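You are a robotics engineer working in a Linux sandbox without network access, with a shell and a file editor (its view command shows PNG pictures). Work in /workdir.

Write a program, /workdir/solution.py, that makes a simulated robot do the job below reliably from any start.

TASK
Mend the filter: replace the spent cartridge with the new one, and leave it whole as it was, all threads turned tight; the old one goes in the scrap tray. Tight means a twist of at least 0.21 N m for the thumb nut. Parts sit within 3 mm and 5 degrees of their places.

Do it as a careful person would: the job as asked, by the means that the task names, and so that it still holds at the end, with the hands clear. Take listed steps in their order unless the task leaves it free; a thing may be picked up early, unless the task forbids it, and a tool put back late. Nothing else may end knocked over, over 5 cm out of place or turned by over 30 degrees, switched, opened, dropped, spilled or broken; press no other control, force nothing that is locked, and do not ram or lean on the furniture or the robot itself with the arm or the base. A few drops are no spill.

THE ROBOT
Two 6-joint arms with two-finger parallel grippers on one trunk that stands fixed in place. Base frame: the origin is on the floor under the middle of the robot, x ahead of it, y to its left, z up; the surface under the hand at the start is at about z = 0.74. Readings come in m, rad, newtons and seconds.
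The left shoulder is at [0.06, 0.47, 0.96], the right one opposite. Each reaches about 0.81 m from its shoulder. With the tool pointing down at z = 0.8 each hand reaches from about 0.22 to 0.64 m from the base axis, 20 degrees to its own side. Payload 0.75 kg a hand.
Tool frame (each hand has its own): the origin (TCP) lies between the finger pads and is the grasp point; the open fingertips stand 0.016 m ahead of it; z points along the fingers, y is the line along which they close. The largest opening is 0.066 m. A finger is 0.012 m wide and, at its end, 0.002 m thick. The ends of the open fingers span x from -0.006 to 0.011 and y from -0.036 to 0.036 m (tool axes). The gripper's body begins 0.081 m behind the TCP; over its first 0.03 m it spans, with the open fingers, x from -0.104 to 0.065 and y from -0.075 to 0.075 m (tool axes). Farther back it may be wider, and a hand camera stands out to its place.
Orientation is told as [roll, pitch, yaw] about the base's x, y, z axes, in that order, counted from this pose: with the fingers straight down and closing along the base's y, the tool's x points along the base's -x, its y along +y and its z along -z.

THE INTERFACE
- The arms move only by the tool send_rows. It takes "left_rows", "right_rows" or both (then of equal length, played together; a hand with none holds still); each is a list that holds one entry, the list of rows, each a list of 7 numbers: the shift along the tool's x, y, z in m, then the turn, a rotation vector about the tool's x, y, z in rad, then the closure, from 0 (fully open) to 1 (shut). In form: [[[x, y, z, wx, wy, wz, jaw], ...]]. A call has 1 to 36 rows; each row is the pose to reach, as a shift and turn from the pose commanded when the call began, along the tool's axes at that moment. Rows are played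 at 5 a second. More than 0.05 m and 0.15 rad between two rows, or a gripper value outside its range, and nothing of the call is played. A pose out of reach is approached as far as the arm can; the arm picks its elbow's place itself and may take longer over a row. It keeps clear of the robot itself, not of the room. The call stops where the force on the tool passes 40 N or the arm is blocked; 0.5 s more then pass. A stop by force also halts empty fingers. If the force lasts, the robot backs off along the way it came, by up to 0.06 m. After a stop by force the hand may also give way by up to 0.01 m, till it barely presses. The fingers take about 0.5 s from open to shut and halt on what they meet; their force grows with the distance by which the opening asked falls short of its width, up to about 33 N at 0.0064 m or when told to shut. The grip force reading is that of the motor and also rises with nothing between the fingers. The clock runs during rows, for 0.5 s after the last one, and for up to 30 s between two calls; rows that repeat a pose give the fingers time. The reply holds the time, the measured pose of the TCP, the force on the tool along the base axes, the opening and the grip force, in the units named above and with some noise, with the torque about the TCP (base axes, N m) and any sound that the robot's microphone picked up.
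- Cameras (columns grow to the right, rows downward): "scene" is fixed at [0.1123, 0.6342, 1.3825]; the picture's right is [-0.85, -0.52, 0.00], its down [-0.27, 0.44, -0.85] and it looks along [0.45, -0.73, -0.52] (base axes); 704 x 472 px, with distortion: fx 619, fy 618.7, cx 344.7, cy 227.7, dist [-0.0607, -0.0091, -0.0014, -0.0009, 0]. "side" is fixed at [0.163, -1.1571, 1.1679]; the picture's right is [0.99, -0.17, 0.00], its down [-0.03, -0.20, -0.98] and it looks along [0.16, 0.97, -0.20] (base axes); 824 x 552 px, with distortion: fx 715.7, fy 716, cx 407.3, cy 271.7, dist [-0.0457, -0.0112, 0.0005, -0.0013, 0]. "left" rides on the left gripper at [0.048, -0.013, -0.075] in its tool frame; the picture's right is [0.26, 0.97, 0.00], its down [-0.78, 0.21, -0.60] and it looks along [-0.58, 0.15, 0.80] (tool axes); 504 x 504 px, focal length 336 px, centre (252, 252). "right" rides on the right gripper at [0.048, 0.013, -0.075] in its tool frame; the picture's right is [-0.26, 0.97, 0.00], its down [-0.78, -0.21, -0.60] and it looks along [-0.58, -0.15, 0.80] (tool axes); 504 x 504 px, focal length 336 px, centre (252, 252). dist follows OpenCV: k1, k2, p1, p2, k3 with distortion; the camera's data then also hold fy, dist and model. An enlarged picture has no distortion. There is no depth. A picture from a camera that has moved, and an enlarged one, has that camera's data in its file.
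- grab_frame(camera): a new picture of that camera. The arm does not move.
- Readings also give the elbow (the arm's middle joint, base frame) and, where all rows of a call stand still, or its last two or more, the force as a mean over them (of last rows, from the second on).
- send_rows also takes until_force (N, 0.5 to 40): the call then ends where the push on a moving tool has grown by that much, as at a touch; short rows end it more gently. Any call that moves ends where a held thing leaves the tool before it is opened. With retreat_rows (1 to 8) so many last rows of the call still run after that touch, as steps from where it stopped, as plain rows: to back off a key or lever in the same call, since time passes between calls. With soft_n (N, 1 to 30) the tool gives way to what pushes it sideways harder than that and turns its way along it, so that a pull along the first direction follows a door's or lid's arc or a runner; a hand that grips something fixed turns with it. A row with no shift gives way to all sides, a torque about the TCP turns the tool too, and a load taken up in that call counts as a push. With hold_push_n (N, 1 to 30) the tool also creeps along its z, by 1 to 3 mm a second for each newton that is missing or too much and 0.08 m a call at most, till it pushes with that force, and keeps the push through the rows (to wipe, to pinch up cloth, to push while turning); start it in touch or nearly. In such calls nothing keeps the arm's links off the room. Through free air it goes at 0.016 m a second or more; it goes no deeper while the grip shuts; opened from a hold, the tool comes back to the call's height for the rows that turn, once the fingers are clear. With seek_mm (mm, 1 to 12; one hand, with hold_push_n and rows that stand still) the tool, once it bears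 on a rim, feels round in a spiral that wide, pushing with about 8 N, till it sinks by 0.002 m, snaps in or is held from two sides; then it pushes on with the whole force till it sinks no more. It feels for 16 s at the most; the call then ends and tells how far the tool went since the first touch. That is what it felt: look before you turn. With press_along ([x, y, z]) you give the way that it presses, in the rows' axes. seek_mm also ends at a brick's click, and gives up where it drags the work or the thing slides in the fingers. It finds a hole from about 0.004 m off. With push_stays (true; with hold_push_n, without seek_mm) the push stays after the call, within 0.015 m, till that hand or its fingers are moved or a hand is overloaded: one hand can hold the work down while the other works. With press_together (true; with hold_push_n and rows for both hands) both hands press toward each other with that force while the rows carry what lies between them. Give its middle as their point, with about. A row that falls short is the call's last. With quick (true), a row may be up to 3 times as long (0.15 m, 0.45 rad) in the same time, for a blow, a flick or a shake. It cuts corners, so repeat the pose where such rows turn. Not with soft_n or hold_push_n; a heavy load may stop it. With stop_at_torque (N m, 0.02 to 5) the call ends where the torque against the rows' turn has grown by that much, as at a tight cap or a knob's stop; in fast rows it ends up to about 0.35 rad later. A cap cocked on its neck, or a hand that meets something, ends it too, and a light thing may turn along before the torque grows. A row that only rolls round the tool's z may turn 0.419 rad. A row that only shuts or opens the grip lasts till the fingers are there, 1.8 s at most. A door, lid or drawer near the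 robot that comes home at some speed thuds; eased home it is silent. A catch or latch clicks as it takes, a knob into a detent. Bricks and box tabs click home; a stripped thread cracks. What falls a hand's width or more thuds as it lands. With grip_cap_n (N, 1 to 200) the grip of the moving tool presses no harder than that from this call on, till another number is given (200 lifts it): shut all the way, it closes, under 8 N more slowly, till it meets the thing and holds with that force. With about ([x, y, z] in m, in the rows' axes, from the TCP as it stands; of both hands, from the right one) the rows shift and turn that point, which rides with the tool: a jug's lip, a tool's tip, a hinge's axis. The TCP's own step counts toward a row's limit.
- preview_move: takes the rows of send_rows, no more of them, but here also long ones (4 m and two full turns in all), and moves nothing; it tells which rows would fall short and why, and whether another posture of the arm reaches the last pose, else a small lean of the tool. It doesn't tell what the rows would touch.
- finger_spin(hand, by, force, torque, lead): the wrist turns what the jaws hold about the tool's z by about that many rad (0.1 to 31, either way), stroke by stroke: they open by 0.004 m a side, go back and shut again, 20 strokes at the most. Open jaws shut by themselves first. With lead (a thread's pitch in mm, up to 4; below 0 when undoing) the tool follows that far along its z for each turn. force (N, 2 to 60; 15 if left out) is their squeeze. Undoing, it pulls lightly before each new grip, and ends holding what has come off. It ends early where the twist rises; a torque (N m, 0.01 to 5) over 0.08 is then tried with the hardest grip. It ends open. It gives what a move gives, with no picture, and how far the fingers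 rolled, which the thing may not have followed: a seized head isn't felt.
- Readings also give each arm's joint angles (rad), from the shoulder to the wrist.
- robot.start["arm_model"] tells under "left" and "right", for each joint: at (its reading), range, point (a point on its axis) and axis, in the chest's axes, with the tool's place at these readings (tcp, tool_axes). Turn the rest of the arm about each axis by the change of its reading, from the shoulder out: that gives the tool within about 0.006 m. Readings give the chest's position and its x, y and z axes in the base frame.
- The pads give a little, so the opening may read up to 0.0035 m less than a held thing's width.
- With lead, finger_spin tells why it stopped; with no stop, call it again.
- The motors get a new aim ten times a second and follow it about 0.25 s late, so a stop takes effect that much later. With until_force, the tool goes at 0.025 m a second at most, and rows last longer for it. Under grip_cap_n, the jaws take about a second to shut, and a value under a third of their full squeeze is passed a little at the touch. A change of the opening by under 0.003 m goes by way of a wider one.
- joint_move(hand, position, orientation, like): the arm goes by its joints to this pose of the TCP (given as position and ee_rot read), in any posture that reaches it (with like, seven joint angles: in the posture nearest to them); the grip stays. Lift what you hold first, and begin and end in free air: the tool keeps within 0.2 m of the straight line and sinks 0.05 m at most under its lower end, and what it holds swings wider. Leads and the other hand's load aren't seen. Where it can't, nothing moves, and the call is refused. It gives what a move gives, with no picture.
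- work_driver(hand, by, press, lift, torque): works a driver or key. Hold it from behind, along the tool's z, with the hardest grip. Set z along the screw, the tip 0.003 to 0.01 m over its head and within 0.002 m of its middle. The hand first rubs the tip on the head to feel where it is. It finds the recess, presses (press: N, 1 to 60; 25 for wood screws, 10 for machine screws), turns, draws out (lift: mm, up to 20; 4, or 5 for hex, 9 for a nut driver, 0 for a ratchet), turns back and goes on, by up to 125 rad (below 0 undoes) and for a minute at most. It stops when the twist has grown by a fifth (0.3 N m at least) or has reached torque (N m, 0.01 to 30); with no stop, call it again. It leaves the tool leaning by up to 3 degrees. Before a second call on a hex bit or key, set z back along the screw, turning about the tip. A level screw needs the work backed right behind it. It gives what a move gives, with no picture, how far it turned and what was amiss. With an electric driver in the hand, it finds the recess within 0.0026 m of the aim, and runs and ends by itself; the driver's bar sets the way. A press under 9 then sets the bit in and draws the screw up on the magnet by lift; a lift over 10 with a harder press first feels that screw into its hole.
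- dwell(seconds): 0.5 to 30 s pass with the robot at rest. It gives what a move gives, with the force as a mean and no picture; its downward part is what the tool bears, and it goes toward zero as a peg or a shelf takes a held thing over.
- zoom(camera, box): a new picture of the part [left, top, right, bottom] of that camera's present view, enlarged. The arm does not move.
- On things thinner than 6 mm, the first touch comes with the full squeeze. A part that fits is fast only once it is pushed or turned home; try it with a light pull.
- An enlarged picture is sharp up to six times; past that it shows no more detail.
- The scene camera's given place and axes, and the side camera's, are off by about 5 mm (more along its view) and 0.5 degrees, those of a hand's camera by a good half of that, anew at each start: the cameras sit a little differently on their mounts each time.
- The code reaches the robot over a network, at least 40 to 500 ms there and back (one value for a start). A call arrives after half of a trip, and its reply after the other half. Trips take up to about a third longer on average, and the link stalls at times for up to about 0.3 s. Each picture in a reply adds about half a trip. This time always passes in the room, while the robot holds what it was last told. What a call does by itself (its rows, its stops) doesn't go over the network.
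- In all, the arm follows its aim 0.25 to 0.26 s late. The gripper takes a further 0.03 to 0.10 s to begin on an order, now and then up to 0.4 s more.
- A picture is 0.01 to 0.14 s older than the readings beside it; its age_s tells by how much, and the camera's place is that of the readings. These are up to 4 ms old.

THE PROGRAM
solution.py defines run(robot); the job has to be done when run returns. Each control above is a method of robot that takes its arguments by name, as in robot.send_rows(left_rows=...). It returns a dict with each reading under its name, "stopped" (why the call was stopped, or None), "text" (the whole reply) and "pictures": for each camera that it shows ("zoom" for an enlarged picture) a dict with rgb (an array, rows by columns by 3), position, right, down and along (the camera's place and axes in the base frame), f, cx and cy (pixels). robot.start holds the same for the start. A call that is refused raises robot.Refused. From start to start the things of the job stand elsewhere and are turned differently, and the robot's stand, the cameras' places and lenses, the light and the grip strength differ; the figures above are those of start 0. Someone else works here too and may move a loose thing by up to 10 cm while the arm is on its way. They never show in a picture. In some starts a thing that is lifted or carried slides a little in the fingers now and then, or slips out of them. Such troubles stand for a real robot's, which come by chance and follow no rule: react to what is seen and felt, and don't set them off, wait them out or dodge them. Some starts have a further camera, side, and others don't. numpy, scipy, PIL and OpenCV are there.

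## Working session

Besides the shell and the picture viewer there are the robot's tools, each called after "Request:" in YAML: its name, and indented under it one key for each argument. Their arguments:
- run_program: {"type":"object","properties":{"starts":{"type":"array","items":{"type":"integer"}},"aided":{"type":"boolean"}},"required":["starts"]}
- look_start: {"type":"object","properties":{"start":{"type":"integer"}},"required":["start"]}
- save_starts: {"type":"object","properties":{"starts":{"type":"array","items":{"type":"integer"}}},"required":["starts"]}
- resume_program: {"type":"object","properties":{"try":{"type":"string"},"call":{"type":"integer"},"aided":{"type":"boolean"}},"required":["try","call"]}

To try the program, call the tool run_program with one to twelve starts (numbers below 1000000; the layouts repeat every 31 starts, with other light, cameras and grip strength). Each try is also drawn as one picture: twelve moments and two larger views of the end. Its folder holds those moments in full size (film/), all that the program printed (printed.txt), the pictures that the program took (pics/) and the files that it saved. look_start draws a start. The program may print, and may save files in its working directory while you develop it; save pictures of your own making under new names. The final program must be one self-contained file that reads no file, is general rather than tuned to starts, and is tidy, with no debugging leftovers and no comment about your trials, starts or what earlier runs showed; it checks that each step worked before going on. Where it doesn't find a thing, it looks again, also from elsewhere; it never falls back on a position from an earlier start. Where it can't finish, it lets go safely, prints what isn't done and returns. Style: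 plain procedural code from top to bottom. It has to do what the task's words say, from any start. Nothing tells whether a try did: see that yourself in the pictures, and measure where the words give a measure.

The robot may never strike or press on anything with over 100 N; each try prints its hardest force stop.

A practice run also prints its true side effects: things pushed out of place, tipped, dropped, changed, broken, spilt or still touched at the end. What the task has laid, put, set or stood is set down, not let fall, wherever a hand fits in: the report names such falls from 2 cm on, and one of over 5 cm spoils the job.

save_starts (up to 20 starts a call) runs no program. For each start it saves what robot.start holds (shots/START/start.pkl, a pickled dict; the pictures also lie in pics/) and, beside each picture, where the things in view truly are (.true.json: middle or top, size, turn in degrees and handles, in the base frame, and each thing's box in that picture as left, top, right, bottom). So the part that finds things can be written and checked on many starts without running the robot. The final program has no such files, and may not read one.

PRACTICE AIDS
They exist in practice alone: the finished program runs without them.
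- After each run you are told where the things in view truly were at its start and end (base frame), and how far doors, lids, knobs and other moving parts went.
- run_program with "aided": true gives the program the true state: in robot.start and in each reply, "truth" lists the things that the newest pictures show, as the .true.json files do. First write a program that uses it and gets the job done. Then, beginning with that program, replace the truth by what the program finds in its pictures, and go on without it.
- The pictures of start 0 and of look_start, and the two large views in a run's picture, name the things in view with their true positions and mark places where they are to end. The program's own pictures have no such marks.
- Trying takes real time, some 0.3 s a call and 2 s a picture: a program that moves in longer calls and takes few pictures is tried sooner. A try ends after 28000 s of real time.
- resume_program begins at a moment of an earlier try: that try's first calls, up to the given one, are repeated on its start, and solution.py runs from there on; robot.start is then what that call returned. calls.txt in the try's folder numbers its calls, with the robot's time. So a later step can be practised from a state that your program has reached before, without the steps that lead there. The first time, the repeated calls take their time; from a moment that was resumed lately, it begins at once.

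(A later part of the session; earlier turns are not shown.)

Request:
run_program:
  starts: [300,301,302,303,304,305,306,307,308,309,310,311]
  aided: false

```text
start 300: the program ran to its end; ended at 644 s after 290 calls; force stops 0; side effects: none; picture: runs/032_start300/film.png
truly, at the start (base frame, m): new cartridge middle [0.336, 0.043, 0.787], turned -139.0 degrees; filter bell middle [0.433, 0.12, 0.822], turned -90.0 degrees; thumb nut middle [0.433, 0.12, 0.884], turned -90.0 degrees; spent cartridge middle [0.433, 0.12, 0.817], turned -90.0 degrees; scrap top [0.423, -0.095, 0.744], turned -90.0 degrees; scrap tray middle [0.423, -0.095, 0.754], turned -90.0 degrees; plunger knob middle [0.353, 0.475, 0.752], turned -90.0 degrees; locking collar middle [0.448, 0.475, 0.751], turned -90.0 degrees; spout middle [0.552, 0.487, 0.787], turned -90.0 degrees
truly, at the end (base frame, m): new cartridge middle [0.433, 0.12, 0.817], turned -125.0 degrees; filter bell middle [0.434, 0.12, 0.822], turned -89.0 degrees; thumb nut middle [0.433, 0.12, 0.884], turned 132.0 degrees; spent cartridge middle [0.426, -0.088, 0.791], turned -101.0 degrees; scrap top [0.423, -0.095, 0.744], turned -90.0 degrees; cane sugar box middle [0.348, -0.462, 0.755], turned 3.0 degrees; plunger knob middle [0.353, 0.475, 0.752], turned -90.0 degrees; shipping label middle [0.531, -0.442, 0.815], turned -90.0 degrees; locking collar middle [0.448, 0.475, 0.751], turned -90.0 degrees; drip coffee box middle [0.348, -0.557, 0.761], turned -2.0 degrees; label feeder middle [0.564, -0.442, 0.777], turned -90.0 degrees; plunger knob middle [0.353, 0.57, 0.752], turned -90.0 degrees; spout middle [0.552, 0.487, 0.787], turned -90.0 degrees; scrap tray middle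 [0.423, -0.095, 0.754], turned -90.0 degrees; locking collar middle [0.448, 0.57, 0.751], turned -90.0 degrees; cocoa tin middle [0.468, -0.567, 0.76], turned -90.0 degrees
The thumb nut was tightened with 0.36 N m.

start 301: the program ran to its end; ended at 565 s after 309 calls; force stops 0; side effects: none; picture: runs/032_start301/film.png
truly, at the start (base frame, m): new cartridge middle [0.378, 0.058, 0.787], turned 73.0 degrees; filter bell middle [0.483, 0.07, 0.822], turned -90.0 degrees; thumb nut middle [0.483, 0.07, 0.884], turned -90.0 degrees; spent cartridge middle [0.483, 0.07, 0.817], turned -90.0 degrees; scrap top [0.473, -0.145, 0.744], turned -90.0 degrees; scrap tray middle [0.473, -0.145, 0.754], turned -90.0 degrees
truly, at the end (base frame, m): new cartridge middle [0.484, 0.07, 0.817], turned 82.0 degrees; filter bell middle [0.484, 0.07, 0.822], turned -90.0 degrees; thumb nut middle [0.483, 0.07, 0.884], turned 133.0 degrees; spent cartridge middle [0.483, -0.142, 0.791], turned -105.0 degrees; scrap top [0.473, -0.145, 0.744], turned -90.0 degrees; plunger knob middle [0.403, 0.425, 0.752], turned -90.0 degrees; locking collar middle [0.498, 0.425, 0.751], turned -90.0 degrees; cane sugar box middle [0.398, -0.512, 0.755], turned 3.0 degrees; plunger knob middle [0.403, 0.52, 0.752], turned -90.0 degrees; scrap tray middle [0.473, -0.145, 0.754], turned -90.0 degrees; shipping label middle [0.581, -0.492, 0.815], turned -90.0 degrees; locking collar middle [0.498, 0.52, 0.751], turned -90.0 degrees; spout middle [0.602, 0.437, 0.787], turned -90.0 degrees; drip coffee box middle [0.398, -0.607, 0.761], turned -2.0 degrees; spout middle [0.602, 0.493, 0.787], turned -90.0 degrees; label feeder middle [0.614, -0.492,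 0.777], turned -90.0 degrees
Trying again: the thumb nut is not where it was
The thumb nut was tightened with 0.35 N m.

start 302: the program ran to its end; ended at 694 s after 314 calls; force stops 0; side effects: none; picture: runs/032_start302/film.png
truly, at the start (base frame, m): new cartridge middle [0.454, 0.131, 0.787], turned -180.0 degrees; filter bell middle [0.433, -0.03, 0.822], turned -90.0 degrees; thumb nut middle [0.433, -0.03, 0.884], turned -90.0 degrees; spent cartridge middle [0.433, -0.03, 0.817], turned -90.0 degrees; scrap top [0.423, -0.245, 0.744], turned -90.0 degrees; plunger knob middle [0.353, 0.325, 0.752], turned -90.0 degrees; scrap tray middle [0.423, -0.245, 0.754], turned -90.0 degrees; locking collar middle [0.448, 0.325, 0.751], turned -90.0 degrees
truly, at the end (base frame, m): new cartridge middle [0.433, -0.03, 0.817], turned 167.0 degrees; filter bell middle [0.433, -0.029, 0.822], turned -85.0 degrees; thumb nut middle [0.433, -0.03, 0.884], turned 131.0 degrees; spent cartridge middle [0.42, -0.242, 0.791], turned -111.0 degrees; scrap top [0.423, -0.245, 0.744], turned -90.0 degrees; plunger knob middle [0.353, 0.325, 0.752], turned -90.0 degrees; plunger knob middle [0.353, 0.42, 0.752], turned -90.0 degrees; locking collar middle [0.448, 0.325, 0.751], turned -90.0 degrees; scrap tray middle [0.423, -0.245, 0.754], turned -90.0 degrees; locking collar middle [0.448, 0.42, 0.751], turned -90.0 degrees; spout middle [0.552, 0.337, 0.787], turned -90.0 degrees; spout middle [0.552, 0.393, 0.787], turned -90.0 degrees; spout holder middle [0.578, 0.365, 0.752], turned -90.0 degrees; cane sugar box middle [0.348, -0.612, 0.755], turned 3.0 degrees; shipping label middle [0.531, -0.592, 0.815], turned -90.0 degrees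; label feeder middle [0.564, -0.592, 0.777], turned -90.0 degrees
Trying again: stopped in row 9 (right hand): the held thing left the tool; the commanded pose is now the measured one
The thumb nut was tightened with 0.35 N m.

start 303: the program ran to its end; ended at 520 s after 266 calls; force stops 0; side effects: none; picture: runs/032_start303/film.png
truly, at the start (base frame, m): new cartridge middle [0.338, 0.181, 0.787], turned -112.0 degrees; filter bell middle [0.383, -0.08, 0.822], turned -90.0 degrees; thumb nut middle [0.383, -0.08, 0.884], turned -90.0 degrees; spent cartridge middle [0.383, -0.08, 0.817], turned -90.0 degrees; scrap top [0.373, -0.295, 0.744], turned -90.0 degrees; scrap tray middle [0.373, -0.295, 0.754], turned -90.0 degrees; plunger knob middle [0.303, 0.275, 0.752], turned -90.0 degrees; locking collar middle [0.398, 0.275, 0.751], turned -90.0 degrees; spout middle [0.502, 0.287, 0.787], turned -90.0 degrees; plunger knob middle [0.303, 0.37, 0.752], turned -90.0 degrees
truly, at the end (base frame, m): new cartridge middle [0.383, -0.08, 0.817], turned -90.0 degrees; filter bell middle [0.383, -0.081, 0.822], turned -89.0 degrees; thumb nut middle [0.383, -0.08, 0.884], turned 137.0 degrees; spent cartridge middle [0.373, -0.293, 0.791], turned -111.0 degrees; scrap top [0.373, -0.295, 0.744], turned -90.0 degrees; plunger knob middle [0.303, 0.275, 0.752], turned -90.0 degrees; plunger knob middle [0.303, 0.37, 0.752], turned -90.0 degrees; locking collar middle [0.398, 0.275, 0.751], turned -90.0 degrees; locking collar middle [0.398, 0.37, 0.751], turned -90.0 degrees; scrap tray middle [0.373, -0.295, 0.754], turned -90.0 degrees; spout middle [0.502, 0.343, 0.787], turned -90.0 degrees; spout middle [0.502,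 0.287, 0.787], turned -90.0 degrees; spout holder middle [0.528, 0.315, 0.752], turned -90.0 degrees; shipping label middle [0.481, -0.642, 0.815], turned -90.0 degrees; cane sugar box middle [0.298, -0.662, 0.755], turned 3.0 degrees; label feeder middle [0.514, -0.642, 0.777], turned -90.0 degrees
The thumb nut was tightened with 0.35 N m.

start 304: the program ran to its end; ended at 668 s after 297 calls; force stops 0; side effects: none; picture: runs/032_start304/film.png
truly, at the start (base frame, m): new cartridge middle [0.327, 0.166, 0.787], turned -62.0 degrees; filter bell middle [0.433, 0.02, 0.822], turned -90.0 degrees; thumb nut middle [0.433, 0.02, 0.884], turned -90.0 degrees; spent cartridge middle [0.433, 0.02, 0.817], turned -90.0 degrees; scrap top [0.423, -0.195, 0.744], turned -90.0 degrees; scrap tray middle [0.423, -0.195, 0.754], turned -90.0 degrees; plunger knob middle [0.353, 0.375, 0.752], turned -90.0 degrees; leaflet middle [0.635, -0.054, 0.873], turned -81.0 degrees
truly, at the end (base frame, m): new cartridge middle [0.433, 0.02, 0.817], turned -62.0 degrees; filter bell middle [0.433, 0.019, 0.822], turned -87.0 degrees; thumb nut middle [0.433, 0.02, 0.884], turned 129.0 degrees; spent cartridge middle [0.424, -0.189, 0.791], turned -108.0 degrees; scrap top [0.423, -0.195, 0.744], turned -90.0 degrees; plunger knob middle [0.353, 0.375, 0.752], turned -90.0 degrees; locking collar middle [0.448, 0.375, 0.751], turned -90.0 degrees; scrap tray middle [0.423, -0.195, 0.754], turned -90.0 degrees; cane sugar box middle [0.348, -0.562, 0.755], turned 3.0 degrees; shipping label middle [0.531, -0.542, 0.815], turned -90.0 degrees; spout holder middle [0.578, 0.415, 0.752], turned -90.0 degrees; label feeder middle [0.564,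 -0.542, 0.777], turned -90.0 degrees; drip coffee box middle [0.348, -0.657, 0.761], turned -2.0 degrees; cocoa tin middle [0.468, -0.667, 0.76], turned -90.0 degrees
The thumb nut was tightened with 0.41 N m.

start 305: the program ran to its end; ended at 580 s after 298 calls; force stops 0; side effects: none; picture: runs/032_start305/film.png
truly, at the start (base frame, m): new cartridge middle [0.335, 0.268, 0.787], turned -102.0 degrees; filter bell middle [0.433, 0.07, 0.822], turned -90.0 degrees; thumb nut middle [0.433, 0.07, 0.884], turned -90.0 degrees; spent cartridge middle [0.433, 0.07, 0.817], turned -90.0 degrees; scrap top [0.423, -0.145, 0.744], turned -90.0 degrees; scrap tray middle [0.423, -0.145, 0.754], turned -90.0 degrees; plunger knob middle [0.353, 0.425, 0.752], turned -90.0 degrees; locking collar middle [0.448, 0.425, 0.751], turned -90.0 degrees; spout middle [0.552, 0.437, 0.787], turned -90.0 degrees
truly, at the end (base frame, m): new cartridge middle [0.433, 0.07, 0.817], turned -112.0 degrees; filter bell middle [0.434, 0.07, 0.822], turned -93.0 degrees; thumb nut middle [0.433, 0.07, 0.884], turned 131.0 degrees; spent cartridge middle [0.43, -0.14, 0.791], turned -99.0 degrees; scrap top [0.423, -0.145, 0.744], turned -90.0 degrees; locking collar middle [0.448, 0.425, 0.751], turned -90.0 degrees; cane sugar box middle [0.348, -0.512, 0.755], turned 3.0 degrees; shipping label middle [0.531, -0.492, 0.815], turned -90.0 degrees; plunger knob middle [0.353, 0.52, 0.752], turned -90.0 degrees; scrap tray middle [0.423, -0.145, 0.754], turned -90.0 degrees; spout middle [0.552, 0.437, 0.787], turned -90.0 degrees; locking collar middle [0.448, 0.52, 0.751], turned -90.0 degrees; spout middle [0.552, 0.493, 0.787], turned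 -90.0 degrees; label feeder middle [0.564, -0.492, 0.777], turned -90.0 degrees; drip coffee box middle [0.348, -0.607, 0.761], turned -2.0 degrees; spout holder middle [0.578, 0.465, 0.752], turned -90.0 degrees
Trying again: stopped in row 11 (right hand): the held thing left the tool; the commanded pose is now the measured one
The thumb nut was tightened with 0.34 N m.

start 306: the program ran to its end; ended at 538 s after 283 calls; force stops 0; side effects: none; picture: runs/032_start306/film.png
truly, at the start (base frame, m): new cartridge middle [0.286, 0.105, 0.787], turned -8.0 degrees; filter bell middle [0.433, 0.02, 0.822], turned -90.0 degrees; thumb nut middle [0.433, 0.02, 0.884], turned -90.0 degrees; spent cartridge middle [0.433, 0.02, 0.817], turned -90.0 degrees; scrap top [0.423, -0.195, 0.744], turned -90.0 degrees; scrap tray middle [0.423, -0.195, 0.754], turned -90.0 degrees; plunger knob middle [0.353, 0.375, 0.752], turned -90.0 degrees; leaflet middle [0.661, 0.043, 0.873], turned -90.0 degrees; locking collar middle [0.448, 0.375, 0.751], turned -90.0 degrees; spout middle [0.552, 0.387, 0.787], turned -90.0 degrees
truly, at the end (base frame, m): new cartridge middle [0.433, 0.02, 0.817], turned 0.0 degrees; filter bell middle [0.433, 0.019, 0.822], turned -88.0 degrees; thumb nut middle [0.433, 0.02, 0.884], turned 126.0 degrees; spent cartridge middle [0.425, -0.194, 0.791], turned -107.0 degrees; scrap top [0.423, -0.195, 0.744], turned -90.0 degrees; plunger knob middle [0.353, 0.375, 0.752], turned -90.0 degrees; locking collar middle [0.448, 0.375, 0.751], turned -90.0 degrees; scrap tray middle [0.423, -0.195, 0.754], turned -90.0 degrees; locking collar middle [0.448, 0.47, 0.751], turned -90.0 degrees; spout middle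 [0.552, 0.387, 0.787], turned -90.0 degrees; spout middle [0.552, 0.443, 0.787], turned -90.0 degrees; cane sugar box middle [0.348, -0.562, 0.755], turned 3.0 degrees; shipping label middle [0.531, -0.542, 0.815], turned -90.0 degrees; spout holder middle [0.578, 0.415, 0.752], turned -90.0 degrees; label feeder middle [0.564, -0.542, 0.777], turned -90.0 degrees; drip coffee box middle [0.348, -0.657, 0.761], turned -2.0 degrees
The thumb nut was tightened with 0.37 N m.

start 307: the program ran to its end; ended at 576 s after 283 calls; force stops 0; side effects: none; picture: runs/032_start307/film.png
truly, at the start (base frame, m): new cartridge middle [0.333, 0.226, 0.787], turned 100.0 degrees; filter bell middle [0.433, 0.02, 0.822], turned -90.0 degrees; thumb nut middle [0.433, 0.02, 0.884], turned -90.0 degrees; spent cartridge middle [0.433, 0.02, 0.817], turned -90.0 degrees; scrap top [0.423, -0.195, 0.744], turned -90.0 degrees; scrap tray middle [0.423, -0.195, 0.754], turned -90.0 degrees; plunger knob middle [0.353, 0.375, 0.752], turned -90.0 degrees; locking collar middle [0.448, 0.375, 0.751], turned -90.0 degrees
truly, at the end (base frame, m): new cartridge middle [0.433, 0.02, 0.817], turned 96.0 degrees; filter bell middle [0.433, 0.02, 0.822], turned -88.0 degrees; thumb nut middle [0.433, 0.02, 0.884], turned 124.0 degrees; spent cartridge middle [0.428, -0.19, 0.791], turned -107.0 degrees; scrap top [0.423, -0.195, 0.744], turned -90.0 degrees; plunger knob middle [0.353, 0.375, 0.752], turned -90.0 degrees; locking collar middle [0.448, 0.375, 0.751], turned -90.0 degrees; plunger knob middle [0.353, 0.47, 0.752], turned -90.0 degrees; scrap tray middle [0.423, -0.195, 0.754], turned -90.0 degrees; locking collar middle [0.448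, 0.47, 0.751], turned -90.0 degrees; spout middle [0.552, 0.387, 0.787], turned -90.0 degrees; spout middle [0.552, 0.443, 0.787], turned -90.0 degrees; cane sugar box middle [0.348, -0.562, 0.755], turned 3.0 degrees; shipping label middle [0.531, -0.542, 0.815], turned -90.0 degrees; spout holder middle [0.578, 0.415, 0.752], turned -90.0 degrees; label feeder middle [0.564, -0.542, 0.777], turned -90.0 degrees
The thumb nut was tightened with 0.39 N m.

start 308: the program ran to its end; ended at 556 s after 278 calls; force stops 0; side effects: none; picture: runs/032_start308/film.png
truly, at the start (base frame, m): new cartridge middle [0.521, 0.143, 0.787], turned -150.0 degrees; filter bell middle [0.433, -0.03, 0.822], turned -90.0 degrees; thumb nut middle [0.433, -0.03, 0.884], turned -90.0 degrees; spent cartridge middle [0.433, -0.03, 0.817], turned -90.0 degrees; scrap top [0.423, -0.245, 0.744], turned -90.0 degrees; scrap tray middle [0.423, -0.245, 0.754], turned -90.0 degrees; plunger knob middle [0.353, 0.325, 0.752], turned -90.0 degrees; locking collar middle [0.448, 0.325, 0.751], turned -90.0 degrees
truly, at the end (base frame, m): new cartridge middle [0.433, -0.03, 0.817], turned -168.0 degrees; filter bell middle [0.433, -0.029, 0.822], turned -89.0 degrees; thumb nut middle [0.433, -0.03, 0.884], turned 136.0 degrees; spent cartridge middle [0.426, -0.246, 0.791], turned -109.0 degrees; scrap top [0.423, -0.245, 0.744], turned -90.0 degrees; plunger knob middle [0.353, 0.325, 0.752], turned -90.0 degrees; plunger knob middle [0.353, 0.42, 0.752], turned -90.0 degrees; locking collar middle [0.448, 0.325, 0.751], turned -90.0 degrees; scrap tray middle [0.423, -0.245, 0.754], turned -90.0 degrees; locking collar middle [0.448, 0.42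, 0.751], turned -90.0 degrees; spout middle [0.552, 0.337, 0.787], turned -90.0 degrees; spout middle [0.552, 0.393, 0.787], turned -90.0 degrees; spout holder middle [0.578, 0.365, 0.752], turned -90.0 degrees; cane sugar box middle [0.348, -0.612, 0.755], turned 3.0 degrees; shipping label middle [0.531, -0.592, 0.815], turned -90.0 degrees; label feeder middle [0.564, -0.592, 0.777], turned -90.0 degrees
The thumb nut was tightened with 0.36 N m.

start 309: the program ran to its end; ended at 554 s after 285 calls; force stops 0; side effects: none; picture: runs/032_start309/film.png
truly, at the start (base frame, m): new cartridge middle [0.444, 0.224, 0.787], turned 38.0 degrees; filter bell middle [0.483, 0.07, 0.822], turned -90.0 degrees; thumb nut middle [0.483, 0.07, 0.884], turned -90.0 degrees; spent cartridge middle [0.483, 0.07, 0.817], turned -90.0 degrees; scrap top [0.473, -0.145, 0.744], turned -90.0 degrees; scrap tray middle [0.473, -0.145, 0.754], turned -90.0 degrees; plunger knob middle [0.403, 0.425, 0.752], turned -90.0 degrees; locking collar middle [0.498, 0.425, 0.751], turned -90.0 degrees; plunger knob middle [0.403, 0.52, 0.752], turned -90.0 degrees; spout middle [0.602, 0.437, 0.787], turned -90.0 degrees; locking collar middle [0.498, 0.52, 0.751], turned -90.0 degrees; leaflet middle [0.744, 0.173, 0.873], turned -101.0 degrees; spout middle [0.602, 0.493, 0.787], turned -90.0 degrees
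truly, at the end (base frame, m): new cartridge middle [0.483, 0.071, 0.817], turned 27.0 degrees; filter bell middle [0.483, 0.069, 0.822], turned -89.0 degrees; thumb nut middle [0.483, 0.07, 0.884], turned 134.0 degrees; spent cartridge middle [0.48, -0.141, 0.791], turned -105.0 degrees; scrap top [0.473, -0.145, 0.744], turned -90.0 degrees; plunger knob middle [0.403, 0.425, 0.752], turned -90.0 degrees; cane sugar box middle [0.398, -0.512, 0.755], turned 3.0 degrees; locking collar middle [0.498, 0.425, 0.751], turned -90.0 degrees; plunger knob middle [0.403, 0.52, 0.752], turned -90.0 degrees; scrap tray middle [0.473, -0.145, 0.754], turned -90.0 degrees; shipping label middle [0.581, -0.492, 0.815], turned -90.0 degrees; locking collar middle [0.498, 0.52, 0.751], turned -90.0 degrees; spout middle [0.602, 0.437, 0.787], turned -90.0 degrees; drip coffee box middle [0.398, -0.607, 0.761], turned -2.0 degrees; spout middle [0.602, 0.493, 0.787], turned -90.0 degrees; label feeder middle [0.614, -0.492, 0.777], turned -90.0 degrees
The thumb nut was tightened with 0.35 N m.

start 310: the program ran to its end; ended at 536 s after 278 calls; force stops 0; side effects: none; picture: runs/032_start310/film.png
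truly, at the start (base frame, m): new cartridge middle [0.347, 0.113, 0.787], turned -116.0 degrees; filter bell middle [0.433, 0.02, 0.822], turned -90.0 degrees; thumb nut middle [0.433, 0.02, 0.884], turned -90.0 degrees; spent cartridge middle [0.433, 0.02, 0.817], turned -90.0 degrees; scrap top [0.423, -0.195, 0.744], turned -90.0 degrees; scrap tray middle [0.423, -0.195, 0.754], turned -90.0 degrees; plunger knob middle [0.353, 0.375, 0.752], turned -90.0 degrees
truly, at the end (base frame, m): new cartridge middle [0.433, 0.02, 0.817], turned -114.0 degrees; filter bell middle [0.434, 0.019, 0.822], turned -90.0 degrees; thumb nut middle [0.433, 0.02, 0.884], turned 125.0 degrees; spent cartridge middle [0.426, -0.192, 0.791], turned -107.0 degrees; scrap top [0.423, -0.195, 0.744], turned -90.0 degrees; plunger knob middle [0.353, 0.375, 0.752], turned -90.0 degrees; locking collar middle [0.448, 0.375, 0.751], turned -90.0 degrees; plunger knob middle [0.353, 0.47, 0.752], turned -90.0 degrees; scrap tray middle [0.423, -0.195, 0.754], turned -90.0 degrees; locking collar middle [0.448, 0.47, 0.751], turned -90.0 degrees; spout middle [0.552, 0.387, 0.787], turned -90.0 degrees; spout middle [0.552, 0.443, 0.787], turned -90.0 degrees; cane sugar box middle [0.348, -0.562, 0.755], turned 3.0 degrees; shipping label middle [0.531, -0.542, 0.815], turned -90.0 degrees; spout holder middle [0.578, 0.415, 0.752], turned -90.0 degrees; label feeder middle [0.564, -0.542, 0.777], turned -90.0 degrees
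The thumb nut was tightened with 0.40 N m.

start 311: the program ran to its end; ended at 605 s after 288 calls; force stops 0; side effects: none; picture: runs/032_start311/film.png
truly, at the start (base frame, m): new cartridge middle [0.356, 0.128, 0.787], turned -97.0 degrees; filter bell middle [0.433, -0.03, 0.822], turned -90.0 degrees; thumb nut middle [0.433, -0.03, 0.884], turned -90.0 degrees; spent cartridge middle [0.433, -0.03, 0.817], turned -90.0 degrees; scrap top [0.423, -0.245, 0.744], turned -90.0 degrees; scrap tray middle [0.423, -0.245, 0.754], turned -90.0 degrees; plunger knob middle [0.353, 0.325, 0.752], turned -90.0 degrees; locking collar middle [0.448, 0.325, 0.751], turned -90.0 degrees
truly, at the end (base frame, m): new cartridge middle [0.433, -0.03, 0.817], turned -102.0 degrees; filter bell middle [0.433, -0.03, 0.822], turned -84.0 degrees; thumb nut middle [0.433, -0.03, 0.884], turned 134.0 degrees; spent cartridge middle [0.421, -0.244, 0.791], turned -108.0 degrees; scrap top [0.423, -0.245, 0.744], turned -90.0 degrees; plunger knob middle [0.353, 0.325, 0.752], turned -90.0 degrees; plunger knob middle [0.353, 0.42, 0.752], turned -90.0 degrees; locking collar middle [0.448, 0.325, 0.751], turned -90.0 degrees; scrap tray middle [0.423, -0.245, 0.754], turned -90.0 degrees; locking collar middle [0.448, 0.42, 0.751], turned -90.0 degrees; spout middle [0.552, 0.337, 0.787], turned -90.0 degrees; spout middle [0.552, 0.393, 0.787], turned -90.0 degrees; spout holder middle [0.578, 0.365, 0.752], turned -90.0 degrees; cane sugar box middle [0.348, -0.612, 0.755], turned 3.0 degrees; shipping label middle [0.531, -0.592, 0.815], turned -90.0 degrees; label feeder middle [0.564, -0.592, 0.777], turned -90.0 degrees
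Trying again: the filter bell is not where it was
The thumb nut was tightened with 0.38 N m.
```

View /workdir/runs/032_start302/film.png

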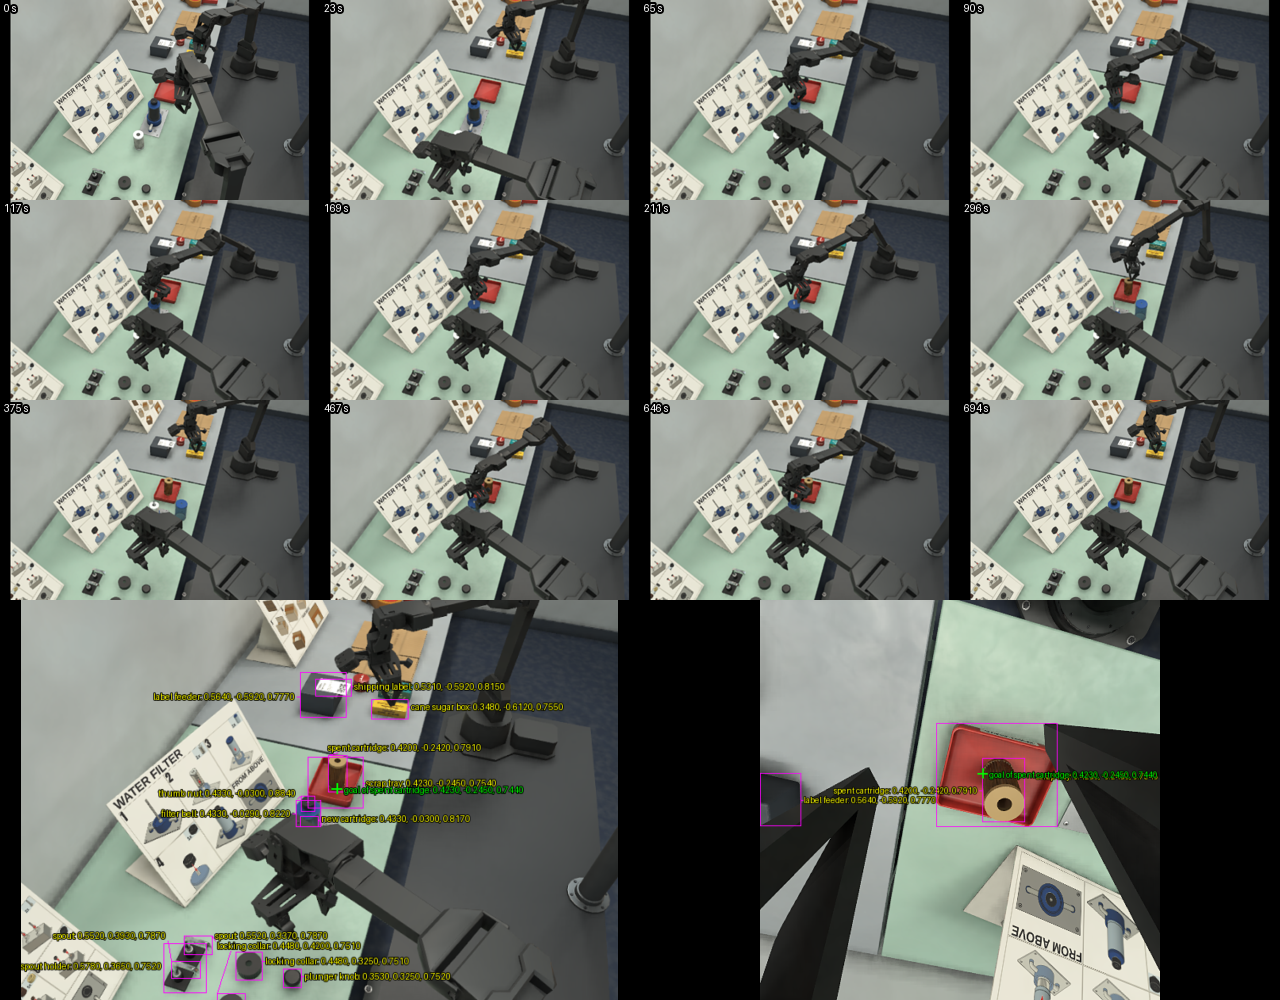

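```bash
cd /workdir; for s in 302 305; do echo == $s; cat runs/032_start$s/printed.txt; ls runs/032_start$s runs/032_start$s/film; grep -n -i -B6 -A3 "left the tool" runs/032_start$s/calls.txt | cut -c1-220; done; head -5 runs/032_start302/calls.txt | cut -c1-250
```

```text
== 302
Trying again: stopped in row 9 (right hand): the held thing left the tool; the commanded pose is now the measured one
The thumb nut was tightened with 0.35 N m.
runs/032_start302:
calls.txt
film
film.png
pics
printed.txt
solution.py

runs/032_start302/film:
00_0s.png
01_23s.png
02_65s.png
03_90s.png
04_117s.png
05_169s.png
06_211s.png
07_296s.png
08_375s.png
09_467s.png
10_646s.png
11_694s.png
== 305
Trying again: stopped in row 11 (right hand): the held thing left the tool; the commanded pose is now the measured one
The thumb nut was tightened with 0.34 N m.
runs/032_start305:
calls.txt
film
film.png
pics
printed.txt
solution.py

runs/032_start305/film:
00_0s.png
01_24s.png
02_56s.png
03_80s.png
04_103s.png
05_133s.png
06_178s.png
07_225s.png
08_284s.png
09_356s.png
10_469s.png
11_580s.png
1 1.8 s joint_move
2 2.3 s grab_frame
3 4.6 s joint_move
4 5.2 s grab_frame
5 10.2 s send_rows
```

```bash
cd /workdir && for s in 302 305; do echo == $s; awk '{printf "%s:%s:%s ", $1,$2,substr($4,1,1)} END{print ""}' runs/032_start$s/calls.txt | fold -w 220; ls runs/032_start$s/pics | grep -v json | tr '\n' ' ' | fold -w 220; echo; done
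```

```text
== 302
1:1.8:j 2:2.3:g 3:4.6:j 4:5.2:g 5:10.2:s 6:10.6:g 7:11.6:g 8:12.4:g 9:16.3:s 10:16.9:g 11:19.7:s 12:20.2:g 13:23.3:s 14:23.7:g 15:26.4:s 16:29.7:s 17:30.2:g 18:31.4:g 19:32.1:g 20:35.9:s 21:36.4:g 22:39.1:s 23:39.6:g 24:
42.4:s 25:42.9:g 26:51.0:s 27:51.6:g 28:54.4:s 29:54.8:g 30:57.8:s 31:58.2:g 32:64.6:s 33:66.6:s 34:68.6:s 35:69.2:g 36:71.8:s 37:74.1:s 38:76.1:s 39:76.5:g 40:78.9:s 41:80.4:s 42:83.0:s 43:84.8:s 44:88.5:s 45:90.5:s 46:
94.2:s 47:96.6:s 48:100.3:s 49:102.0:s 50:106.0:s 51:107.8:s 52:111.5:s 53:113.3:s 54:117.1:s 55:119.1:s 56:121.4:s 57:125.2:s 58:127.0:s 59:131.0:s 60:132.9:s 61:136.7:s 62:138.6:s 63:142.6:s 64:144.8:s 65:148.7:s 66:15
0.3:s 67:154.2:s 68:156.0:s 69:159.8:s 70:162.4:s 71:164.8:s 72:166.9:s 73:169.3:s 74:169.8:g 75:173.5:s 76:174.0:g 77:177.9:s 78:178.4:g 79:181.6:s 80:183.4:s 81:186.0:s 82:187.8:s 83:188.2:g 84:193.1:s 85:193.6:g 86:19
6.6:s 87:197.1:g 88:199.9:s 89:200.5:g 90:206.1:s 91:206.6:g 92:209.7:s 93:211.3:s 94:211.9:g 95:214.1:s 96:214.6:g 97:217.7:s 98:218.1:g 99:220.1:s 100:223.9:s 101:224.4:g 102:228.2:s 103:228.7:g 104:232.8:s 105:233.3:g
 106:236.6:s 107:238.2:s 108:240.9:s 109:242.4:s 110:242.9:g 111:246.7:s 112:247.1:g 113:249.9:s 114:250.4:g 115:253.2:s 116:253.6:g 117:258.6:s 118:259.1:g 119:262.4:s 120:264.1:s 121:264.6:g 122:265.5:g 123:268.6:s 124
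:269.1:g 125:271.9:s 126:275.7:s 127:276.2:g 128:280.9:s 129:281.4:g 130:285.2:s 131:285.6:g 132:289.1:s 133:290.9:s 134:293.5:s 135:295.1:s 136:295.7:g 137:299.8:s 138:300.4:g 139:303.4:s 140:303.9:g 141:306.8:s 142:307
.2:g 143:311.1:s 144:314.9:s 145:315.4:g 146:318.9:s 147:320.5:s 148:320.9:g 149:323.2:s 150:323.6:g 151:326.9:s 152:327.3:g 153:329.9:s 154:334.2:s 155:334.7:g 156:338.9:s 157:339.4:g 158:342.2:s 159:342.7:g 160:345.3:s
 161:348.1:s 162:351.5:s 163:352.2:g 164:354.7:s 165:357.5:s 166:360.2:s 167:362.4:s 168:364.1:s 169:366.7:s 170:368.4:s 171:368.8:g 172:374.5:s 173:378.1:s 174:378.7:g 175:381.8:s 176:383.4:s 177:384.0:g 178:384.8:g 179
:388.1:s 180:388.6:g 181:390.7:s 182:393.2:s 183:395.1:s 184:397.0:s 185:398.6:j 186:401.1:s 187:401.7:g 188:402.5:g 189:406.4:s 190:406.8:g 191:409.6:s 192:410.0:g 193:412.9:s 194:413.3:g 195:418.4:s 196:418.9:g 197:422
.1:s 198:423.7:s 199:424.4:g 200:426.7:s 201:427.1:g 202:430.4:s 203:431.0:g 204:433.1:s 205:437.4:s 206:437.9:g 207:441.7:s 208:442.1:g 209:445.4:s 210:445.8:g 211:448.5:s 212:451.2:s 213:454.1:s 214:454.6:g 215:457.1:s
 216:459.0:s 217:461.9:s 218:463.9:s 219:464.5:g 220:467.0:s 221:468.9:s 222:470.9:s 223:473.6:s 224:476.0:s 225:478.1:s 226:479.6:s 227:482.1:s 228:483.9:s 229:484.5:g 230:487.4:s 231:487.9:g 232:491.9:s 233:493.7:s 234
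:494.2:g 235:494.9:g 236:498.2:s 237:498.6:g 238:500.7:s 239:504.9:s 240:505.4:g 241:509.1:s 242:509.5:g 243:511.9:s 244:512.5:g 245:515.0:s 246:517.3:s 247:519.3:s 248:521.9:s 249:525.9:s 250:527.8:s 251:531.6:s 252:533
.6:s 253:535.9:s 254:537.9:s 255:544.6:s 256:546.5:s 257:550.2:s 258:552.2:s 259:554.6:s 260:556.5:s 261:563.5:s 262:565.2:s 263:569.0:s 264:571.0:s 265:572.7:s 266:574.7:s 267:581.3:s 268:583.2:s 269:587.0:s 270:589.0:s
 271:590.9:s 272:592.7:s 273:594.8:s 274:601.5:s 275:603.3:s 276:607.1:s 277:609.0:s 278:611.0:s 279:612.9:s 280:614.7:s 281:616.7:s 282:623.2:s 283:625.1:s 284:628.9:s 285:630.9:s 286:633.0:s 287:635.3:s 288:637.4:s 289
:644.0:s 290:645.8:s 291:649.5:s 292:651.4:s 293:653.7:s 294:655.8:s 295:659.6:s 296:661.2:s 297:662.8:s 298:664.4:s 299:665.9:s 300:667.5:s 301:669.0:s 302:670.7:s 303:672.3:s 304:673.9:s 305:675.8:s 306:678.5:s 307:680
.4:s 308:680.8:g 309:682.6:s 310:684.6:s 311:686.2:j 312:690.5:s 313:692.1:s 314:694.0:s 
000_left.png 000_right.png 000_scene.png 000_side.png 002_left.png 004_right.png 007_left.png 009_left.png 010_left.png 013_left.png 015_left.png 018_left.png 022_right.png 023_right.png 024_right.png 027_right.png 029_r
ight.png 032_right.png 035_right.png 037_right.png 040_right.png 045_right.png 050_right.png 098_right.png 100_right.png 102_right.png 109_right.png 111_right.png 113_right.png 116_right.png 118_right.png 122_right.png 1
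24_right.png 126_right.png 130_right.png 132_right.png 134_right.png 140_right.png 142_right.png 145_right.png 147_right.png 149_right.png 153_right.png 154_right.png 156_right.png 159_right.png 162_right.png 164_right.p
ng 169_right.png 172_right.png 174_right.png 176_right.png 180_left.png 183_left.png 185_left.png 187_left.png 191_left.png 193_left.png 195_left.png 199_left.png 208_left.png 212_right.png 215_right.png 216_right.png 21
8_right.png 226_right.png 227_right.png 229_right.png 231_right.png 233_right.png 236_right.png 239_right.png 241_right.png 243_right.png 246_right.png 249_right.png 251_right.png 255_right.png 260_right.png 271_right.pn
g 273_right.png 277_right.png 278_right.png 280_right.png 283_right.png 285_right.png 287_right.png 357_right.png 
== 305
1:1.5:j 2:1.8:g 3:4.0:j 4:4.2:g 5:6.9:s 6:10.9:s 7:11.1:g 8:11.8:g 9:12.3:g 10:16.1:s 11:16.3:g 12:18.8:s 13:19.0:g 14:21.5:s 15:21.8:g 16:24.2:s 17:27.2:s 18:27.4:g 19:28.1:g 20:28.6:g 21:31.7:s 22:31.9:g 23:34.4:s 24:3
4.6:g 25:37.0:s 26:37.3:g 27:44.6:s 28:44.8:g 29:47.3:s 30:47.5:g 31:50.2:s 32:50.4:g 33:56.2:s 34:56.5:g 35:58.9:s 36:59.1:g 37:60.9:s 38:62.4:s 39:64.8:s 40:66.3:s 41:69.8:s 42:71.4:s 43:74.9:s 44:77.0:s 45:80.5:s 46:8
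2.0:s 47:85.5:s 48:87.6:s 49:91.2:s 50:92.8:s 51:96.4:s 52:97.9:s 53:101.4:s 54:103.0:s 55:106.6:s 56:108.6:s 57:112.3:s 58:113.8:s 59:117.4:s 60:118.9:s 61:122.5:s 62:124.0:s 63:127.5:s 64:129.6:s 65:133.1:s 66:135.5:s 
67:137.6:s 68:139.3:s 69:141.6:s 70:141.9:g 71:145.6:s 72:145.9:g 73:149.4:s 74:149.6:g 75:152.5:s 76:154.1:s 77:156.6:s 78:158.2:s 79:158.4:g 80:162.8:s 81:163.0:g 82:165.5:s 83:165.7:g 84:168.2:s 85:168.4:g 86:173.9:s 
87:174.2:g 88:177.0:s 89:178.4:s 90:178.6:g 91:179.1:g 92:182.1:s 93:182.3:g 94:184.2:s 95:187.8:s 96:188.0:g 97:191.5:s 98:191.7:g 99:195.2:s 100:195.4:g 101:198.4:s 102:199.9:s 103:202.3:s 104:203.6:s 105:203.8:g 106:2
08.2:s 107:210.8:s 108:211.0:g 109:213.5:s 110:213.7:g 111:216.2:s 112:216.4:g 113:221.6:s 114:221.8:g 115:225.0:s 116:226.4:s 117:226.6:g 118:228.6:s 119:228.8:g 120:231.6:s 121:231.9:g 122:233.8:s 123:236.7:s 124:238.7
:s 125:240.4:s 126:241.6:j 127:244.3:s 128:244.5:g 129:245.0:g 130:249.0:s 131:249.2:g 132:251.7:s 133:251.9:g 134:254.4:s 135:254.6:g 136:259.8:s 137:260.1:g 138:263.3:s 139:264.6:s 140:264.9:g 141:266.9:s 142:267.1:g 1
43:269.9:s 144:270.1:g 145:272.5:s 146:276.1:s 147:276.3:g 148:280.6:s 149:280.8:g 150:284.3:s 151:284.5:g 152:286.4:s 153:287.4:j 154:288.4:j 155:289.9:s 156:290.8:j 157:293.0:s 158:294.3:s 159:294.5:g 160:298.5:s 161:2
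98.8:g 162:301.4:s 163:301.7:g 164:304.2:s 165:304.4:g 166:308.0:s 167:311.2:s 168:311.4:g 169:315.2:s 170:316.6:s 171:316.8:g 172:318.8:s 173:319.0:g 174:322.1:s 175:322.4:g 176:324.3:s 177:326.3:s 178:330.2:s 179:330.5
:g 180:334.9:s 181:335.1:g 182:337.3:s 183:337.5:g 184:340.6:s 185:343.7:s 186:343.9:g 187:346.9:s 188:349.1:s 189:351.0:s 190:352.6:s 191:355.0:s 192:356.3:s 193:356.6:g 194:359.6:s 195:359.9:g 196:363.3:s 197:364.7:s 1
98:364.9:g 199:365.4:g 200:368.1:s 201:368.4:g 202:370.1:s 203:374.0:s 204:374.2:g 205:377.6:s 206:377.8:g 207:380.6:s 208:380.8:g 209:383.1:s 210:384.8:s 211:387.3:s 212:389.9:s 213:390.1:g 214:393.1:s 215:394.9:s 216:3
95.1:g 217:397.3:s 218:399.2:s 219:401.8:s 220:403.9:s 221:405.6:s 222:407.2:s 223:409.5:s 224:410.9:s 225:411.1:g 226:413.6:s 227:413.8:g 228:417.6:s 229:419.2:s 230:419.4:g 231:419.9:g 232:422.8:s 233:423.1:g 234:424.8
:s 235:428.7:s 236:429.0:g 237:432.7:s 238:432.9:g 239:435.3:s 240:435.5:g 241:437.6:s 242:440.4:s 243:443.9:s 244:445.4:s 245:449.0:s 246:450.7:s 247:452.2:s 248:454.0:s 249:462.3:s 250:463.9:s 251:467.4:s 252:469.4:s 2
53:471.2:s 254:478.3:s 255:479.9:s 256:483.4:s 257:485.1:s 258:486.9:s 259:488.6:s 260:490.7:s 261:492.4:s 262:498.7:s 263:500.2:s 264:503.8:s 265:505.7:s 266:507.4:s 267:513.8:s 268:515.3:s 269:519.0:s 270:520.5:s 271:5
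22.2:s 272:528.6:s 273:530.1:s 274:533.6:s 275:535.2:s 276:536.9:s 277:543.3:s 278:544.8:s 279:548.4:s 280:550.1:s 281:551.6:s 282:553.4:s 283:556.7:s 284:558.1:s 285:559.4:s 286:560.7:s 287:562.1:s 288:563.4:s 289:565.0
:s 290:567.3:s 291:568.8:s 292:569.1:g 293:570.6:s 294:572.3:s 295:573.5:j 296:577.2:s 297:578.5:s 298:580.3:s 
000_left.png 000_right.png 000_scene.png 000_side.png 002_left.png 004_right.png 008_right.png 009_right.png 010_right.png 013_right.png 016_right.png 018_right.png 022_left.png 023_left.png 024_left.png 027_left.png 029
_left.png 032_left.png 035_left.png 037_left.png 040_left.png 043_left.png 045_left.png 092_left.png 094_left.png 097_left.png 103_left.png 105_left.png 107_left.png 110_left.png 112_left.png 116_left.png 117_left.png 11
9_left.png 123_left.png 125_left.png 127_left.png 133_left.png 137_right.png 139_right.png 141_right.png 143_right.png 147_right.png 149_right.png 151_right.png 159_right.png 160_right.png 162_right.png 165_right.png 167
_right.png 169_right.png 172_right.png 175_right.png 177_right.png 180_right.png 182_right.png 185_right.png 193_right.png 195_right.png 198_right.png 200_right.png 203_left.png 206_left.png 209_left.png 211_left.png 215
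_left.png 217_left.png 220_left.png 223_left.png 231_left.png 233_left.png 236_left.png 237_left.png 239_left.png 242_left.png 245_left.png 247_left.png 252_left.png 255_left.png 265_left.png 267_left.png 270_left.png 27
1_left.png 274_left.png 277_left.png 279_left.png 281_left.png 338_left.png 
```

```bash
cd /workdir && python3 - <<'E'
import cv2, numpy as np
rows=[]
for s,ns in ((302,['218','226','229','231','236']),(305,['151','159','162','165','172'])):
    row=[]
    for n in ns:
        im=cv2.resize(cv2.imread(f'runs/032_start{s}/pics/{n}_right.png'),(300,300))
        cv2.putText(im,f'{s}:{n}',(4,18),0,0.6,(0,255,255),2); row.append(im)
    rows.append(np.hstack(row))
cv2.imwrite('v/slips032.png',np.vstack(rows))
E
```

```text
(no output)
```

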